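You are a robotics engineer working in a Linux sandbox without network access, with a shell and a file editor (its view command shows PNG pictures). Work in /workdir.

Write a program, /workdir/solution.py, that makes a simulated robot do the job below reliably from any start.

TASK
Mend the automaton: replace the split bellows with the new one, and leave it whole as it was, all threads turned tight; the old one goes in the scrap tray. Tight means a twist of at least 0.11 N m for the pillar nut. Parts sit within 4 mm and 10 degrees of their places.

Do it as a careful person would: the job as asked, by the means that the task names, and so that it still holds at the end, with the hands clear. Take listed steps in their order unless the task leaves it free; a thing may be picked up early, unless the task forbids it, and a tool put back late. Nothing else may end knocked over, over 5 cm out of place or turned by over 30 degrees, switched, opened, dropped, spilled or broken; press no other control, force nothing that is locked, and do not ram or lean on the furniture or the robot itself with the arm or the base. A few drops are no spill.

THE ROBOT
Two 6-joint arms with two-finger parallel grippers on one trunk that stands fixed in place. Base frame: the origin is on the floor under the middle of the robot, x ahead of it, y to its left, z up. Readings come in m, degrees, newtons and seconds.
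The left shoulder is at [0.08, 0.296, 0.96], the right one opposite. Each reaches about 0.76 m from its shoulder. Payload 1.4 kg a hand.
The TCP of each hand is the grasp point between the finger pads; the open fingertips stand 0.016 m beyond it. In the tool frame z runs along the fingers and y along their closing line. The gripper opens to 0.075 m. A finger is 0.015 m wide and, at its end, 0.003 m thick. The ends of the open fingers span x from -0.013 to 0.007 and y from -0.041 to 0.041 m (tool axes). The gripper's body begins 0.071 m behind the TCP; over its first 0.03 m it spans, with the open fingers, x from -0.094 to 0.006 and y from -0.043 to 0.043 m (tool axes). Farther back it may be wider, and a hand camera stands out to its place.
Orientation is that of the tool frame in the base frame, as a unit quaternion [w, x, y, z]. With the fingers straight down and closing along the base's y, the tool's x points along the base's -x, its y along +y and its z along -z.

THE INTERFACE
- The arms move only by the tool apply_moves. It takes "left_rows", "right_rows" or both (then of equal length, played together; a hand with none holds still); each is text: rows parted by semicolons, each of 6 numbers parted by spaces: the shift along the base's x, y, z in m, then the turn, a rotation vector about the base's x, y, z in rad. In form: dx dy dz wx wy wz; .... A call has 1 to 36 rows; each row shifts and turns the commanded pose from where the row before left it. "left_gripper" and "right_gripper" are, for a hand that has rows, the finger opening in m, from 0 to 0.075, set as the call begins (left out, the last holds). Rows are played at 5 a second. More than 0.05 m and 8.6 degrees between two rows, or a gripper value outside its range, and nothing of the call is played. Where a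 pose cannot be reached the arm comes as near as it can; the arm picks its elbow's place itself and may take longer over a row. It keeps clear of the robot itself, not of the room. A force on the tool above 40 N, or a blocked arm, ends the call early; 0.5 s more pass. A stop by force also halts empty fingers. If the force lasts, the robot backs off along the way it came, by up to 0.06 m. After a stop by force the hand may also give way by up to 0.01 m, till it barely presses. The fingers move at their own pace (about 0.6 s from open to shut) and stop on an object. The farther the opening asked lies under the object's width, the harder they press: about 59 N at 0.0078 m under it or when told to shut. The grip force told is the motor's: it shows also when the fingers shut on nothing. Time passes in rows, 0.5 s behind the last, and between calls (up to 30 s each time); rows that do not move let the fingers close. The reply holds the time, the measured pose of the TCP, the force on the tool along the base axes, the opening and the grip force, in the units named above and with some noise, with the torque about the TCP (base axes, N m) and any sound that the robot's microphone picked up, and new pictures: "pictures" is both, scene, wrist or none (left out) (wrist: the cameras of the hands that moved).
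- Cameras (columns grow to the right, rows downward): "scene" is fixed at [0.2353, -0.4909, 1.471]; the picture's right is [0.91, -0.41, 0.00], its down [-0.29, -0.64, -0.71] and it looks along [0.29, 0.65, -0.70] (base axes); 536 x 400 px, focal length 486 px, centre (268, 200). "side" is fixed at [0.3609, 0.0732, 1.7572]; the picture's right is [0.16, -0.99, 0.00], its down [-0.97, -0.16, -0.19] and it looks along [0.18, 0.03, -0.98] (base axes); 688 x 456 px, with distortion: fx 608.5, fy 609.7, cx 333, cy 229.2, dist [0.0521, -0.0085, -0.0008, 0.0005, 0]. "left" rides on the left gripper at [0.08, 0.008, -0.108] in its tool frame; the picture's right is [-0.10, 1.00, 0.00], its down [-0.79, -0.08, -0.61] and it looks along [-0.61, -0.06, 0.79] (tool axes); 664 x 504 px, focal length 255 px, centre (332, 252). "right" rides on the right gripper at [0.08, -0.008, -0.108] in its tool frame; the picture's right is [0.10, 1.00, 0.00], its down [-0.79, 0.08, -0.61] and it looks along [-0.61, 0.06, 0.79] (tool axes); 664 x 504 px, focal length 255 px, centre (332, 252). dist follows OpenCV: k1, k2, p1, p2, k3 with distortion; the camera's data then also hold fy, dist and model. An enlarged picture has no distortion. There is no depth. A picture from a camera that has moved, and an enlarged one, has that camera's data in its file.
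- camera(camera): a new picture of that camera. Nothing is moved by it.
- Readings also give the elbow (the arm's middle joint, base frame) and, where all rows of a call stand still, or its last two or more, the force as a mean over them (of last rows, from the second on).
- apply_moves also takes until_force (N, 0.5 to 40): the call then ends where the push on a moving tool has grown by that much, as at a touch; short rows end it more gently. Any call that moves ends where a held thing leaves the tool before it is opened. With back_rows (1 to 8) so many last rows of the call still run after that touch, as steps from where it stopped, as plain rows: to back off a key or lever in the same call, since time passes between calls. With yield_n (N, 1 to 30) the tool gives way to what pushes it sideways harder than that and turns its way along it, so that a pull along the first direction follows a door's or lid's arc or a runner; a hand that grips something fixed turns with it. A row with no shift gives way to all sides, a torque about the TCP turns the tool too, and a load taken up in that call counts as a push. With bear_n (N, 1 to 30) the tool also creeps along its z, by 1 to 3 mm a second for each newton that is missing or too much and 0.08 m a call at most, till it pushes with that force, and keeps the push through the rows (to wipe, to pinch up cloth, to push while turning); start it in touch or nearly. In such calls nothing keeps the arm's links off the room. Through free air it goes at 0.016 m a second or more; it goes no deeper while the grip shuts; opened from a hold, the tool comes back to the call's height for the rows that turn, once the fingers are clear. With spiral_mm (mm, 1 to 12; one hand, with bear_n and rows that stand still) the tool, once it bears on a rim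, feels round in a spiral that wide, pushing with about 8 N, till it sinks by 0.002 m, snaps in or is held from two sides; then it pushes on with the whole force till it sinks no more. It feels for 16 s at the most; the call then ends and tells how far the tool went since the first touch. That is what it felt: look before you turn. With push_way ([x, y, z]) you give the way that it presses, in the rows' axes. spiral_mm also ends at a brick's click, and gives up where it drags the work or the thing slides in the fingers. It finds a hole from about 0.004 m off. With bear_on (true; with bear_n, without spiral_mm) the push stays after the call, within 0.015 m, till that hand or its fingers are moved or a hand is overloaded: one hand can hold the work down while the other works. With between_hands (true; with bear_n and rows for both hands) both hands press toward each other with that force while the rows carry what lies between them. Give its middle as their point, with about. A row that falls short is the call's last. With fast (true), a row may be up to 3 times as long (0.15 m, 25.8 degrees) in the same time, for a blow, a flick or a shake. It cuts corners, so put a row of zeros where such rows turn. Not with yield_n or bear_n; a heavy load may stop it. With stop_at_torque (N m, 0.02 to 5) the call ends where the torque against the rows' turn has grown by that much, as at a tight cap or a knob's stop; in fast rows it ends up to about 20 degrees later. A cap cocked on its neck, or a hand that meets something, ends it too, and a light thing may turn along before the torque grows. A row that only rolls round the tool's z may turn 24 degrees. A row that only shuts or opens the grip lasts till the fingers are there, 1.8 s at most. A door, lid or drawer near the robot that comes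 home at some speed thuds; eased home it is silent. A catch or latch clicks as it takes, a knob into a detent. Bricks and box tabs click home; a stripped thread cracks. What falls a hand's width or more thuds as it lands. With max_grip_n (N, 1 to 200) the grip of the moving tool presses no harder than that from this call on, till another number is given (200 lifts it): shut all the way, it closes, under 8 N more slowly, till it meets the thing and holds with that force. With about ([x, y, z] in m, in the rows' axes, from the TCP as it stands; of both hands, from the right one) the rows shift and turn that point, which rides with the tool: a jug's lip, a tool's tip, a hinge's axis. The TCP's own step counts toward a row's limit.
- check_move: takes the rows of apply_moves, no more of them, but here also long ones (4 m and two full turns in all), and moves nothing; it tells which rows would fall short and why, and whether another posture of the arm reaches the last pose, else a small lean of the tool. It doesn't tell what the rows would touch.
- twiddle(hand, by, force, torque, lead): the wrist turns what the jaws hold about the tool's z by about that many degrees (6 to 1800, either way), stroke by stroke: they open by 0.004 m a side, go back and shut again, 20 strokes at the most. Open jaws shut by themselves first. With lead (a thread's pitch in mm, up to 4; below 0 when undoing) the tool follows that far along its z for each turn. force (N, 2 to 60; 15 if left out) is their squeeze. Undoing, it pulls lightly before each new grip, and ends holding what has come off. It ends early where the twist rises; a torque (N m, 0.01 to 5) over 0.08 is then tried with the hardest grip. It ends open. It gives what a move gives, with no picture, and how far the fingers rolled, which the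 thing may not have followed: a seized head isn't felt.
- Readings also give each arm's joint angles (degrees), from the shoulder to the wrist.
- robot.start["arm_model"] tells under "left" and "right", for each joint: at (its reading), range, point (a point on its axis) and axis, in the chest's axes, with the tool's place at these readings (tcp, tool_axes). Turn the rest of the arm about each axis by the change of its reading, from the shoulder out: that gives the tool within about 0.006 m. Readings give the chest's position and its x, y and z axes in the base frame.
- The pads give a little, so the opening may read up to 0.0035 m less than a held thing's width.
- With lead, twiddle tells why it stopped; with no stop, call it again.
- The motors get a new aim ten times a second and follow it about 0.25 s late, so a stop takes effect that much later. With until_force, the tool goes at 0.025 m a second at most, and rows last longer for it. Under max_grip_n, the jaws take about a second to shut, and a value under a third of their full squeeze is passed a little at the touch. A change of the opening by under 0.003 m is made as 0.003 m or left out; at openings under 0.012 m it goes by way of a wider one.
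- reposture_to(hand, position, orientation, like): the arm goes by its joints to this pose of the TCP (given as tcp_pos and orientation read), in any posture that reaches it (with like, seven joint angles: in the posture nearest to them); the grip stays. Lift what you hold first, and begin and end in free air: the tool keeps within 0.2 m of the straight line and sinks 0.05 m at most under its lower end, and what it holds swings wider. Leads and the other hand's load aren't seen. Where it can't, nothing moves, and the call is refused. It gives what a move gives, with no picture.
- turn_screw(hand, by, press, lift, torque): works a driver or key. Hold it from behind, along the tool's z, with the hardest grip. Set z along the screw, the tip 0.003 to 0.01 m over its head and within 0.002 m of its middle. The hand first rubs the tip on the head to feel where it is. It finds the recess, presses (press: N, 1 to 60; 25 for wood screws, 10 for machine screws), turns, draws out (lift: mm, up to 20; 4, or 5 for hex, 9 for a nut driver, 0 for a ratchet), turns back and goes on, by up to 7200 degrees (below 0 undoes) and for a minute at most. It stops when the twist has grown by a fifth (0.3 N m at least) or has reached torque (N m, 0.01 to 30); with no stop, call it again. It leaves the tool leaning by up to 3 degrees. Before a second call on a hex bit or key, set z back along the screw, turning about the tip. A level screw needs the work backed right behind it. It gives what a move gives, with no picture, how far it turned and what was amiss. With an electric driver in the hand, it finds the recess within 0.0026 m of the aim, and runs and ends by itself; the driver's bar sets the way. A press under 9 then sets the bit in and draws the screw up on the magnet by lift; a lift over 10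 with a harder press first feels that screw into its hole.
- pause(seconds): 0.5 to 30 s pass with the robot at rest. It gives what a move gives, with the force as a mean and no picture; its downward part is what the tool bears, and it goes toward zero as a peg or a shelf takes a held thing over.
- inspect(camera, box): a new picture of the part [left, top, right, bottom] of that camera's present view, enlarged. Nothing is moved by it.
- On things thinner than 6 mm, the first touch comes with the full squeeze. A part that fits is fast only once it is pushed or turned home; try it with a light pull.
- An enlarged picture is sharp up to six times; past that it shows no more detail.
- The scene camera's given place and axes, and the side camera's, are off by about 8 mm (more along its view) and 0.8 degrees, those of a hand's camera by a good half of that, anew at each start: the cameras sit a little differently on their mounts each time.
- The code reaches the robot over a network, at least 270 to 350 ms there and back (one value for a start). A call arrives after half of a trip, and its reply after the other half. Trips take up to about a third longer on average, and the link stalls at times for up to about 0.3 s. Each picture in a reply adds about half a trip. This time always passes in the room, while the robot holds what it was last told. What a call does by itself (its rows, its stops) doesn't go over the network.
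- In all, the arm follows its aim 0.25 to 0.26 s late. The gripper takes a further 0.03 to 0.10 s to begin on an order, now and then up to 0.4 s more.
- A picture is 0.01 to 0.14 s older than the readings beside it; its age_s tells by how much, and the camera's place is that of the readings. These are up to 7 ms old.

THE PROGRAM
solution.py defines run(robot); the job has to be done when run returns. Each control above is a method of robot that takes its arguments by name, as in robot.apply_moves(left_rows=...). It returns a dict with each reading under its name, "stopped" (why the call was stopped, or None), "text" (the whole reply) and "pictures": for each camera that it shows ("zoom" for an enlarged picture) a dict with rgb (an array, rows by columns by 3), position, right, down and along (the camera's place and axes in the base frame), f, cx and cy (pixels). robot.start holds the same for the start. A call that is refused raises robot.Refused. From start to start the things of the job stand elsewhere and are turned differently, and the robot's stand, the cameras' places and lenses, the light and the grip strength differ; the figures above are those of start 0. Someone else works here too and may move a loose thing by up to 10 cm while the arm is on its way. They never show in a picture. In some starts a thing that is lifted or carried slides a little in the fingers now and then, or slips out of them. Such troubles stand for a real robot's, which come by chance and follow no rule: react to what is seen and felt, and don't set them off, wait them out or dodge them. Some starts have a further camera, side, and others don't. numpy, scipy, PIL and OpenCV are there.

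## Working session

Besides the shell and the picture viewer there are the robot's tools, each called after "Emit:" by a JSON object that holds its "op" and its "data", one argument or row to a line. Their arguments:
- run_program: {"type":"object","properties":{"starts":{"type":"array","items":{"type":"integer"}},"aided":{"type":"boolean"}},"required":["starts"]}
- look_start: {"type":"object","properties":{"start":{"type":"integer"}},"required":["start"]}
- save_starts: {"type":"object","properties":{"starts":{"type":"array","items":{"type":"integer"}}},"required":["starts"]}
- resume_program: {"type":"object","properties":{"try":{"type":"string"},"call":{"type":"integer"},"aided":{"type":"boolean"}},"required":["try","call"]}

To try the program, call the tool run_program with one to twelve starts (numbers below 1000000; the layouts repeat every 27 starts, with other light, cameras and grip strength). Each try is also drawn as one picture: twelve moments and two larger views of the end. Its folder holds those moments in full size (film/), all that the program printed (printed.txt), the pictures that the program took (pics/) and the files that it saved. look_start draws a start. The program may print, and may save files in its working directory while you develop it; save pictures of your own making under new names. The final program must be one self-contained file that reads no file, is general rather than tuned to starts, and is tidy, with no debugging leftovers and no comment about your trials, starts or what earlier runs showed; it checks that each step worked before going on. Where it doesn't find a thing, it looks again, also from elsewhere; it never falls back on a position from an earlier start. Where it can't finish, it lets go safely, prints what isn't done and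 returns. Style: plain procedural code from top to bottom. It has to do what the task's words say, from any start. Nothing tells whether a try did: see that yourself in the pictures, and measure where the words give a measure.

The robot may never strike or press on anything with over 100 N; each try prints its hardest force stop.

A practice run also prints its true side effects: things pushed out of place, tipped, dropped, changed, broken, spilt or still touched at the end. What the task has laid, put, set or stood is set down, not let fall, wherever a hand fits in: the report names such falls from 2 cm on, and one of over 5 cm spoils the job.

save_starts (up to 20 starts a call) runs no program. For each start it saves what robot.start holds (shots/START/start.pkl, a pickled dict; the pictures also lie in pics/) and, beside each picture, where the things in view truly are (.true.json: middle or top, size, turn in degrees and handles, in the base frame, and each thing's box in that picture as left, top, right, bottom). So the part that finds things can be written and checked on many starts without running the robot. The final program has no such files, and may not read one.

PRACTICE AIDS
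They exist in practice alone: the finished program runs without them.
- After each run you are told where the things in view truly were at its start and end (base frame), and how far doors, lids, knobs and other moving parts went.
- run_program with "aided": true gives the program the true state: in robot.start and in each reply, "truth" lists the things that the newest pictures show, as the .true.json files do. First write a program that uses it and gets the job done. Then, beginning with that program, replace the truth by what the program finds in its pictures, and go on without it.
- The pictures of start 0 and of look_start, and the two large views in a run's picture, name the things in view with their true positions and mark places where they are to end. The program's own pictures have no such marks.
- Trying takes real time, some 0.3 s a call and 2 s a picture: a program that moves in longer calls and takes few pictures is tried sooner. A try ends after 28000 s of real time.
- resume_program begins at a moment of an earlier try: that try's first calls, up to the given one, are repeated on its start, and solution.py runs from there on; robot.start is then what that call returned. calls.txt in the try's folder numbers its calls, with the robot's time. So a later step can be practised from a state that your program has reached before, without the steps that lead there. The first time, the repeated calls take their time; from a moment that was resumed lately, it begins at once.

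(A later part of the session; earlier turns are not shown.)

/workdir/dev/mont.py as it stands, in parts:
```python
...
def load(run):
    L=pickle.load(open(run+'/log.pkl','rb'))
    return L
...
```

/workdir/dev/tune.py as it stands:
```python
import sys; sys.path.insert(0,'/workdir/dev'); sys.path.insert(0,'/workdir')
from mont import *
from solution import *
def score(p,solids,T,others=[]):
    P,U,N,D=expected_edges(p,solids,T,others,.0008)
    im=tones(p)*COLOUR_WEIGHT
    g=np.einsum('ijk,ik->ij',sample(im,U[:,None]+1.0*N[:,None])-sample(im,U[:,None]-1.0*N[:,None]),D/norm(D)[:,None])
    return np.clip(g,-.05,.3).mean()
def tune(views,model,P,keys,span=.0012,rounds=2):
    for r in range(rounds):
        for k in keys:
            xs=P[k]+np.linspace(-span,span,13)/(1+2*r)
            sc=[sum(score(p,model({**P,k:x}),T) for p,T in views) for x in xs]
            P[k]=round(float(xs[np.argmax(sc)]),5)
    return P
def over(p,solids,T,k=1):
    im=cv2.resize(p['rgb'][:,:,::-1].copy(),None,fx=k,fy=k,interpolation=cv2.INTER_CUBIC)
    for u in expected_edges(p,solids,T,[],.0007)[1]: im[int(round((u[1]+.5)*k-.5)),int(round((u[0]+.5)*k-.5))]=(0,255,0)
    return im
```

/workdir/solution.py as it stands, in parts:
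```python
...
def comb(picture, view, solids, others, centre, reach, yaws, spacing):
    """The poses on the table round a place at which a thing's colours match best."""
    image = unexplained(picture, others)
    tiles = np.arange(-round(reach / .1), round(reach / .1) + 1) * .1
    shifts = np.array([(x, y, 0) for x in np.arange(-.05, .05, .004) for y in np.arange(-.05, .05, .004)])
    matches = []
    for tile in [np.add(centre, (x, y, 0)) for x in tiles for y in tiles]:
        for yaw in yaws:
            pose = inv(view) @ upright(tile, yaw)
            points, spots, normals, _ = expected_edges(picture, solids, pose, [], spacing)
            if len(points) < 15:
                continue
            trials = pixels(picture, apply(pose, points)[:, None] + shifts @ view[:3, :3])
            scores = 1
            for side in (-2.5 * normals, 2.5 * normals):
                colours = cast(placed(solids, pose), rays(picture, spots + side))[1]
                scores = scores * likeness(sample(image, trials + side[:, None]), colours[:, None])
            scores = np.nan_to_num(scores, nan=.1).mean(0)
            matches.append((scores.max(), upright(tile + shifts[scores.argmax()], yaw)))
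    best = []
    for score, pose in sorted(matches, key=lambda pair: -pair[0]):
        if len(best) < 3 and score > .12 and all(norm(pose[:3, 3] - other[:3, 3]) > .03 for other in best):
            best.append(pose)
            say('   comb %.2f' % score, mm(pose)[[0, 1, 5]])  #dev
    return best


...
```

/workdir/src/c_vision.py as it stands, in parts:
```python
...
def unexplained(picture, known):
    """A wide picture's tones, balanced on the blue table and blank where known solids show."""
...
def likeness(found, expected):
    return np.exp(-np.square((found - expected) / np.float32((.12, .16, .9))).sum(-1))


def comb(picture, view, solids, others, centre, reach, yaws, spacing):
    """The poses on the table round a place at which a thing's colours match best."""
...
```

```bash
cd /workdir && sed -i 's/score > .12 and/score > .1 and/' src/c_vision.py
cut -c1-175 runs/010_start0/log.txt | grep -v look | head -40; echo; grep -E "^down|^lift" runs/009_start0/log.txt | cut -c1-150 | head -24; echo; grep -E "^(down|lift|over|at|grip|open)|held" runs/012_start0/log.txt | cut -c1-160
```

```text
grip      t 59.9 pinch [-0.61 63.58 73.53] yaw 30.0 lag [-0.12 -1.67 -0.34  0.11] F [-8.5, 1.2, -0.3] [0.06, -0.02, 0.01] gap 0.0232 27.9 
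cw 28     t 61.6 pinch [-1.09 61.6  73.66] yaw 28.1 lag [ 1.02  0.34  0.79 -0.12] F [0.1, 0.0, 0.3] [-0.07, -0.08, -0.02] gap 0.0229 26.4 
      [('pillar n', [0.53, 0.202, 0.811], -90.0), ('movement', [0.53, 0.14, 0.779], -90.0)]
cw 25     t 64.3 pinch [-1.5  61.42 73.72] yaw 24.9 lag [1.41 0.51 0.71 0.1 ] F [1.1, -0.4, 1.1] [0.1, 0.12, 0.03] gap 0.0226 29.3 
      [('pillar n', [0.53, 0.202, 0.811], -90.0), ('movement', [0.53, 0.14, 0.779], -90.0)]
cw 22     t 66.5 pinch [-1.33 62.09 73.79] yaw 22.4 lag [ 1.31 -0.11  0.73 -0.37] F [2.7, -1.1, -0.1] [0.2, 0.12, 0.09] gap 0.0226 28.5 
      [('pillar n', [0.53, 0.202, 0.811], -92.0), ('movement', [0.53, 0.14, 0.779], -90.0)]
cw 19     t 68.9 pinch [-1.45 62.   73.73] yaw 19.7 lag [ 1.42 -0.02  0.75 -0.68] F [1.1, -0.5, 0.6] [0.11, -0.03, 0.14] gap 0.0226 28.4 
      [('pillar n', [0.53, 0.202, 0.811], -94.0), ('movement', [0.53, 0.14, 0.779], -90.0)]
cw 16     t 71.1 pinch [-1.47 62.01 73.68] yaw 17.0 lag [ 1.44 -0.03  0.77 -0.96] F [-1.4, 0.3, -0.4] [-0.12, -0.05, 0.11] gap 0.0226 29.3 
      [('pillar n', [0.53, 0.202, 0.811], -97.0), ('movement', [0.53, 0.14, 0.779], -90.0)]
cw 13     t 73.4 pinch [-1.51 62.11 73.65] yaw 13.9 lag [ 1.46 -0.13  0.79 -0.92] F [-1.0, 0.2, -0.8] [-0.16, -0.06, 0.16] gap 0.0226 28.8 
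      [('pillar n', [0.53, 0.202, 0.811], -100.0), ('movement', [0.53, 0.14, 0.779], -90.0)]
cw 10     t 75.7 pinch [-1.64 62.01 73.61] yaw 11.1 lag [ 1.6  -0.02  0.81 -1.12] F [-2.2, 1.3, -0.2] [-0.05, 0.02, 0.13] gap 0.0226 29.0 
      [('pillar n', [0.53, 0.202, 0.811], -102.0), ('movement', [0.53, 0.14, 0.779], -90.0)]
cw 7      t 77.8 pinch [-1.71 62.31 73.67] yaw 8.2 lag [ 1.74 -0.31  0.83 -1.17] F [2.0, -1.4, 0.4] [0.08, 0.07, 0.2] gap 0.0226 28.8 
      [('pillar n', [0.53, 0.202, 0.811], -105.0), ('movement', [0.53, 0.14, 0.779], -90.0)]
cw 4      t 80.0 pinch [-1.77 62.43 73.52] yaw 5.5 lag [ 1.78 -0.4   0.95 -1.5 ] F [-1.0, 0.0, -0.5] [0.0, 0.03, 0.2] gap 0.0226 29.0 
      [('pillar n', [0.53, 0.202, 0.811], -107.0), ('movement', [0.53, 0.14, 0.779], -90.0)]
cw 1      t 82.1 pinch [-1.93 61.82 73.7 ] yaw 2.6 lag [ 1.93  0.21  0.77 -1.6 ] F [-1.8, 0.6, -0.8] [-0.05, -0.01, 0.25] gap 0.0226 29.1 
      [('pillar n', [0.53, 0.202, 0.811], -110.0), ('movement', [0.53, 0.14, 0.779], -90.0)]
cw -2     t 84.4 pinch [-1.98 62.01 73.66] yaw -0.3 lag [ 1.99  0.02  0.79 -1.69] F [0.6, -0.9, -0.5] [0.0, 0.03, 0.25] gap 0.0226 28.5 
      [('pillar n', [0.53, 0.202, 0.811], -113.0), ('movement', [0.53, 0.14, 0.779], -90.0)]
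cw -5     t 86.6 pinch [-1.72 62.6  73.54] yaw -3.1 lag [ 1.74 -0.57  0.91 -1.9 ] F [-1.5, -0.4, 0.9] [-0.03, 0.05, 0.3] gap 0.0226 28.1 
      [('pillar n', [0.53, 0.202, 0.811], -115.0), ('movement', [0.53, 0.14, 0.779], -90.0)]
cw -8     t 88.8 pinch [-1.86 62.4  73.47] yaw -6.1 lag [ 1.9  -0.36  1.02 -1.87] F [1.5, -1.4, 0.5] [-0.12, 0.08, 0.34] gap 0.0226 28.7 
      [('pillar n', [0.53, 0.202, 0.811], -117.0), ('movement', [0.53, 0.14, 0.779], -90.0)]
cw -11    t 91.0 pinch [-1.9  62.2  73.59] yaw -8.6 lag [ 1.96 -0.15  0.93 -2.42] F [2.3, -0.9, 0.8] [-0.12, 0.11, 0.36] gap 0.0226 29.2 
      [('pillar n', [0.53, 0.202, 0.811], -120.0), ('movement', [0.53, 0.14, 0.779], -90.0)]
cw -14    t 93.1 pinch [-1.94 62.08 73.38] yaw -11.5 lag [ 2.02 -0.05  1.14 -2.48] F [-1.3, -0.5, 0.7] [-0.16, 0.13, 0.41] gap 0.0226 29.2 
      [('pillar n', [0.53, 0.202, 0.811], -122.0), ('movement', [0.53, 0.14, 0.779], -90.0)]
cw -17    t 95.3 pinch [-1.99 61.67 73.46] yaw -14.2 lag [ 2.07  0.34  1.04 -2.8 ] F [-1.3, 0.4, 0.1] [-0.2, 0.05, 0.44] gap 0.0226 29.4 
      [('pillar n', [0.53, 0.202, 0.811], -124.0), ('movement', [0.53, 0.14, 0.779], -90.0)]
cw -20    t 97.6 pinch [-1.58 61.47 73.43] yaw -17.4 lag [ 1.62  0.53  1.04 -2.63] F [-2.0, 0.7, -0.2] [0.12, -0.02, 0.45] gap 0.0229 30.5 
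      [('pillar n', [0.53, 0.202, 0.811], -125.0), ('movement', [0.53, 0.14, 0.779], -90.0)]
cw -23    t 99.8 pinch [-1.51 61.88 73.49] yaw -20.5 lag [ 1.57  0.11  1.04 -2.56] F [1.0, -2.0, 0.5] [0.15, -0.13, 0.38] gap 0.0232 32.5 
      [('pillar n', [0.53, 0.202, 0.811], -125.0), ('movement', [0.53, 0.14, 0.779], -90.0)]
cw -26    t 102.0 pinch [-1.37 61.38 73.44] yaw -23.6 lag [ 1.41  0.58  1.03 -2.37] F [-3.2, 0.8, -0.2] [0.21, -0.16, 0.33] gap 0.0234 34.1 
      [('pillar n', [0.53, 0.202, 0.811], -125.0), ('movement', [0.53, 0.14, 0.779], -90.0)]
cw -29    t 104.3 pinch [-0.91 61.94 73.61] yaw -27.0 lag [ 0.95  0.05  0.92 -2.04] F [2.3, -1.0, 1.0] [0.12, -0.08, 0.29] gap 0.0238 29.6 

lift 5    t 181.1 pinch [ 0.26 62.07 83.61] yaw 54.8 lag [-0.26 -0.07  0.9   0.17] F [0.5, 0.2, -2.0] [-0.03, -0.04, -0.01] gap 0.0238 25.9 
lift 10   t 182.3 pinch [-0.04 62.35 87.68] yaw 55.0 lag [ 0.   -0.34  1.78  0.04] F [0.7, -0.4, -0.3] [0.02, 0.04, -0.01] gap 0.0238 25.9 
lift 16   t 183.6 pinch [ 0.69 61.81 93.1 ] yaw 55.0 lag [-0.75  0.19  2.35  0.03] F [-1.6, 0.7, -1.2] [0.0, -0.03, -0.03] gap 0.0238 26.0 
lift 30   t 185.5 pinch [ -0.93  60.61 106.35] yaw 54.8 lag [0.83 1.36 3.09 0.15] F [10.9, -2.6, -0.5] [0.03, 0.03, -0.05] gap 0.0238 25.6 
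down 8    t 191.5 pinch [-109.86   87.31   21.58] yaw -0.1 lag [-0.14  2.65 -3.37  0.15] F [2.4, -0.7, 1.0] [0.01, 0.08, -0.05] gap 0.0238 25.8 
down 4    t 193.1 pinch [-108.94   88.25   17.18] yaw -0.0 lag [-1.02  1.77 -2.96  0.03] F [0.3, -0.2, 0.2] [0.02, 0.04, -0.02] gap 0.0238 26.3 
down 2    t 194.7 pinch [-109.37   88.54   14.37] yaw -0.0 lag [-0.61  1.47 -2.15  0.02] F [0.4, -1.4, -0.4] [0.02, 0.0, -0.02] gap 0.0238 25.6 
down 0    t 196.2 pinch [-108.97   88.74   12.57] yaw 0.1 lag [-1.    1.28 -2.34 -0.09] F [-0.9, -0.5, 1.5] [0.02, 0.04, -0.01] gap 0.0238 25.9 
down -2   t 197.8 pinch [-108.76   88.92   12.29] yaw 0.1 lag [-1.19  1.09 -4.04 -0.07] F [-0.5, -0.5, 1.7] [-0.05, 0.05, 0.06] gap 0.0238 25.6 
down -4   t 199.3 pinch [-108.75   88.85   12.19] yaw 0.1 lag [-1.18  1.19 -5.93 -0.07] F [-1.6, -0.2, 3.6] [-0.02, 0.07, 0.02] gap 0.0238 25.5 
down -6   t 200.9 pinch [-108.75   89.05   12.11] yaw 0.1 lag [-1.17  1.   -7.83 -0.07] F [-2.7, 0.0, 4.3] [-0.04, 0.1, 0.01] gap 0.0238 25.9 
lift 5    t 383.1 pinch [ -0.87 -63.27  78.86] yaw 40.0 lag [1.02 1.16 5.18 0.05] F [-4.7, 1.4, -1.1] [-0.09, -0.04, -0.03] gap 0.0226 29.4 
lift 10   t 384.5 pinch [ -1.12 -63.01  81.04] yaw 40.0 lag [1.12 0.98 8.21 0.04] F [0.9, -0.1, -1.3] [0.04, 0.01, -0.03] gap 0.0226 28.4 
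lift 16   t 386.0 pinch [ -0.85 -62.74  89.76] yaw 40.0 lag [ 1.03  0.63  5.22 -0.01] F [-3.3, 0.4, -0.1] [0.0, -0.01, -0.04] gap 0.0226 28.8 
lift 30   t 387.9 pinch [ -0.71 -62.71 103.93] yaw 40.1 lag [ 0.92  0.62  4.99 -0.05] F [-0.8, 0.2, -1.0] [-0.08, -0.01, 0.0] gap 0.0226 28.5 
down 8    t 393.6 pinch [-111.15  -68.49   16.58] yaw 0.2 lag [ 1.07 -1.39  1.33 -0.2 ] F [-0.8, -0.2, 1.3] [0.02, 0.03, 0.01] gap 0.0226 28.6 
down 4    t 395.3 pinch [-111.37  -68.91   12.04] yaw 0.1 lag [ 1.28 -0.98  1.85 -0.09] F [-0.6, 1.2, 0.6] [0.04, -0.02, -0.03] gap 0.0226 28.9 
down 2    t 396.9 pinch [-110.44  -68.39    9.65] yaw 0.1 lag [ 0.39 -1.48  2.26 -0.06] F [-1.9, 1.0, 1.1] [0.04, 0.04, 0.04] gap 0.0226 28.7 
down 0    t 398.6 pinch [-110.65  -68.9     9.34] yaw -0.0 lag [ 0.59 -0.98  0.57  0.05] F [-0.3, 1.2, 1.0] [-0.03, 0.05, -0.02] gap 0.0226 28.3 
down -2   t 400.1 pinch [-110.35  -68.47    9.24] yaw 0.1 lag [ 0.3  -1.38 -1.32 -0.08] F [-1.5, 0.1, 2.4] [-0.04, -0.07, 0.0] gap 0.0226 28.4 
down -4   t 401.7 pinch [-110.76  -68.98    9.14] yaw 0.1 lag [ 0.71 -0.88 -3.22 -0.08] F [-1.2, 1.1, 3.9] [-0.06, -0.03, 0.02] gap 0.0226 28.6 
down -6   t 403.3 pinch [-110.65  -68.9     9.14] yaw -0.0 lag [ 0.61 -0.98 -5.21  0.05] F [-3.0, 2.6, 5.0] [-0.12, 0.04, -0.01] gap 0.0226 28.5 

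at        t 427.2 pinch [-1.12 49.89 65.96] yaw -90.1 lag [1.77 0.49 5.17 0.32] F [-7.1, -0.4, -1.8] [0.0, -0.04, 0.02] gap 0.0616 0.0 
grip      t 429.1 pinch [-0.64 50.09 67.53] yaw -90.0 lag [1.27 0.29 3.57 0.2 ] F [-2.0, -0.6, 0.3] [-0.04, -0.06, -0.05] gap 0.0454 59.0 
grip      t 429.1 pinch [-0.52 50.46 67.61] yaw -90.0 lag [1.27 0.29 3.57 0.2 ] F [-2.0, -0.6, 0.3] [-0.04, -0.06, -0.05] gap 0.0454 59.0 
lift 12   t 431.4 pinch [-0.24 51.32 68.58] yaw -90.0 lag [ 0.28 -1.17 12.57 -0.02] F [11.6, -1.8, -3.6] [0.08, 0.06, 0.06] gap 0.0454 59.0 
lift 24   t 433.4 pinch [-0.97 50.94 75.21] yaw -90.3 lag [ 0.99 -0.78 17.81  0.28] F [0.1, -1.0, -3.4] [0.1, 0.08, 0.01] gap 0.0454 58.5 
lift 36   t 435.4 pinch [-4.42 51.5  88.06] yaw -90.2 lag [ 4.43 -1.53 16.87  0.24] F [-3.2, 0.3, -3.7] [0.07, -0.09, -0.04] gap 0.0454 58.6 
lift 48   t 437.5 pinch [-5.42 52.33 99.81] yaw -90.2 lag [ 5.41 -2.39 17.07  0.27] F [-3.4, 0.8, -4.3] [0.11, -0.01, 0.0] gap 0.0454 58.5 
   held [-5.34  2.37 92.59  0.68  0.17  0.28]
   held [-5.69  2.39 92.52  0.7   0.18  0.43]
over      t 446.8 pinch [-187.51   51.52   38.63] yaw -90.2 lag [ 3.08 -3.81  4.98 -0.07] F [-1.0, -0.4, -0.9] [0.16, 0.06, 0.05] gap 0.0454 58.9 
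   held [-187.3     2.15   31.31    1.06   -0.25    0.24]
down 10   t 453.0 pinch [-194.46   53.99   10.65] yaw -90.4 lag [ 4.45 -3.92  5.68 -0.09] F [-0.9, 0.7, -0.7] [0.14, 0.03, -0.04] gap 0.0454 58.9 
down 3    t 455.0 pinch [-192.77   53.79    7.37] yaw -90.5 lag [ 2.83 -3.69  2.06 -0.01] F [-6.2, 1.2, 3.5] [-0.15, -0.11, -0.01] gap 0.0454 59.2 
down -3   t 457.0 pinch [-193.11   52.46    7.05] yaw -90.7 lag [ 3.12 -2.45 -3.66  0.16] F [-2.8, 2.1, 6.4] [-0.06, -0.18, 0.01] gap 0.0454 58.9 
open      t 458.7 pinch [-190.7    51.35    7.13] yaw -90.6 lag [ 0.82 -1.25 -3.56  0.1 ] F [-1.2, 1.6, 5.6] [-0.04, 0.09, -0.07] gap 0.0623 0.3 
```

```bash
cd /workdir && grep -vE "look|TR" runs/011_start0/log.txt | cut -c1-160 | head -40; python3 - <<'E'
import pickle
d=pickle.load(open('/workdir/shots/0/start.pkl','rb')); print(d['arm_model']['left']['range'])
E
```

```text
at        t 420.5 pinch [ 0.02 49.53 59.96] yaw -89.9 lag [ 0.82  0.65  2.15 -0.15] F [-2.9, -0.8, 0.6] [0.06, 0.0, 0.03] gap 0.0646 0.1 
grip      t 422.9 pinch [-0.08 49.12 60.16] yaw -90.1 lag [ 0.92  1.05  2.05 -0.06] F [1.8, -0.5, 1.7] [0.02, -0.08, -0.03] gap 0.0458 58.7 
lift 4    t 425.2 pinch [-0.12 48.68 59.96] yaw -90.0 lag [0.26 1.41 4.48 0.02] F [3.2, -0.9, 0.6] [0.11, 0.09, -0.02] gap 0.0458 59.2 
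lift 8    t 427.0 pinch [-0.93 48.64 60.05] yaw -90.1 lag [1.08 1.44 8.35 0.06] F [-0.4, -0.1, -1.5] [0.0, 0.06, 0.05] gap 0.0458 58.8 
lift 12   t 428.8 pinch [-0.92 49.15 60.34] yaw -90.0 lag [ 1.11  0.98 12.01  0.05] F [-2.4, -0.7, -2.8] [0.13, 0.02, 0.0] gap 0.0458 59.3 
lift 16   t 430.6 pinch [-1.29 49.34 62.59] yaw -90.2 lag [ 1.44  0.82 13.68  0.26] F [0.1, -0.2, -3.4] [0.17, 0.0, -0.01] gap 0.0458 58.8 
lift 20   t 432.5 pinch [-1.08 49.72 64.  ] yaw -90.2 lag [ 1.28  0.47 16.25  0.18] F [5.1, -0.8, -4.1] [0.12, 0.01, 0.0] gap 0.0458 58.7 
lift 25   t 434.3 pinch [-1.24 50.05 68.21] yaw -90.2 lag [ 1.43  0.12 17.02  0.23] F [-3.9, -0.4, -3.9] [0.1, -0.03, -0.01] gap 0.0458 59.4 
lift 32   t 436.3 pinch [-1.39 50.21 73.92] yaw -90.2 lag [ 1.61 -0.01 18.29  0.26] F [-0.3, -0.3, -4.5] [0.17, 0.01, 0.0] gap 0.0458 58.9 
   held [-1.4   1.91 74.48  0.46 -0.21 -0.04]
   held [-0.72  1.4  73.84  0.44 -0.21 -0.05]
CHECKPOINT plate_up call 28 wall 63
   held [-0.4   1.65 83.84  0.34 -0.24  0.06]
hover     t 445.1 pinch [-0.48 50.06 83.21] yaw -90.1 lag [ 6.31 -5.24 12.72 -0.15] F [-2.6, -0.4, -2.6] [0.16, 0.03, -0.05] gap 0.0458 59.1 
   held [ 0.43  1.02 80.9   0.19  0.01  0.2 ]
hover     t 450.7 pinch [ 0.24 49.27 80.09] yaw -90.0 lag [ 5.21 -4.93 11.75 -0.41] F [-0.5, 0.0, -1.9] [0.11, 0.02, -0.01] gap 0.0458 58.7 
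   held [-0.58 -0.17 80.53 -0.13  0.   -0.26]
hover     t 453.0 pinch [-0.41 48.21 79.49] yaw -90.4 lag [ 5.56 -4.63 12.55 -0.04] F [1.6, 0.3, -2.8] [0.17, 0.02, 0.0] gap 0.0458 58.7 
down 0    t 456.1 pinch [-0.78 48.51 77.77] yaw -90.4 lag [ 5.96 -4.93 11.25 -0.04] F [0.2, 0.1, -1.9] [0.15, -0.02, -0.01] gap 0.0458 59.0 
down 1    t 457.9 pinch [-0.34 47.4  76.28] yaw -90.4 lag [ 5.56 -3.83  9.75 -0.01] F [-8.0, 0.8, -1.1] [0.12, -0.01, -0.07] gap 0.0458 59.5 
down 2    t 459.6 pinch [ 0.36 49.5  73.16] yaw -90.3 lag [ 4.86 -5.83  9.85 -0.16] F [4.2, 0.5, -1.3] [0.14, 0.06, 0.02] gap 0.0458 58.8 
down 3    t 461.4 pinch [-0.   49.   70.32] yaw -90.3 lag [ 5.26 -5.33  9.65 -0.16] F [-1.0, 0.3, -1.1] [0.16, -0.03, -0.03] gap 0.0458 58.8 
down 4    t 463.2 pinch [-0.18 49.44 66.69] yaw -90.3 lag [ 5.46 -5.73 10.25 -0.16] F [-1.3, -0.7, -1.5] [0.15, -0.02, -0.01] gap 0.0458 59.2 
down 5    t 465.0 pinch [ 0.07 48.55 64.47] yaw -90.4 lag [ 5.26 -4.83  9.45 -0.05] F [0.3, -0.6, -0.7] [0.17, -0.01, 0.03] gap 0.0458 58.7 
down 6    t 466.9 pinch [ 0.1  49.17 60.94] yaw -90.3 lag [ 5.26 -5.43  9.95 -0.15] F [4.8, -0.4, -0.9] [0.17, 0.05, 0.01] gap 0.0458 58.9 
down 7    t 468.7 pinch [ 0.49 48.97 59.85] yaw -90.3 lag [ 4.86 -5.23  8.05 -0.12] F [2.2, -0.3, -0.9] [0.16, -0.01, 0.0] gap 0.0458 58.8 
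down 8    t 470.5 pinch [ 0.09 48.18 59.45] yaw -90.4 lag [ 5.26 -4.43  5.45 -0.05] F [1.6, 0.8, 1.0] [0.16, -0.01, -0.06] gap 0.0458 59.4 
down 9    t 472.3 pinch [ 0.42 48.99 59.56] yaw -90.2 lag [ 4.96 -5.23  2.35 -0.25] F [2.4, 0.5, 1.9] [0.28, -0.02, -0.01] gap 0.0458 59.2 
down 10   t 474.1 pinch [ 0.5  49.28 59.25] yaw -90.2 lag [ 4.86 -5.53 -0.35 -0.2 ] F [3.2, 0.5, 4.9] [0.3, -0.05, -0.03] gap 0.0458 58.9 
down 11   t 475.9 pinch [ 0.53 49.17 58.91] yaw -90.1 lag [ 4.86 -5.43 -2.95 -0.3 ] F [6.8, 0.1, 7.2] [0.35, 0.06, -0.02] gap 0.0458 59.1 
END wall 150
[[-148.0, 173.0], [-88.0, 118.0], [0.0, 0.0], [2.0, 175.0], [-88.0, 88.0], [2.0, 178.0], [-118.0, 118.0]]
```

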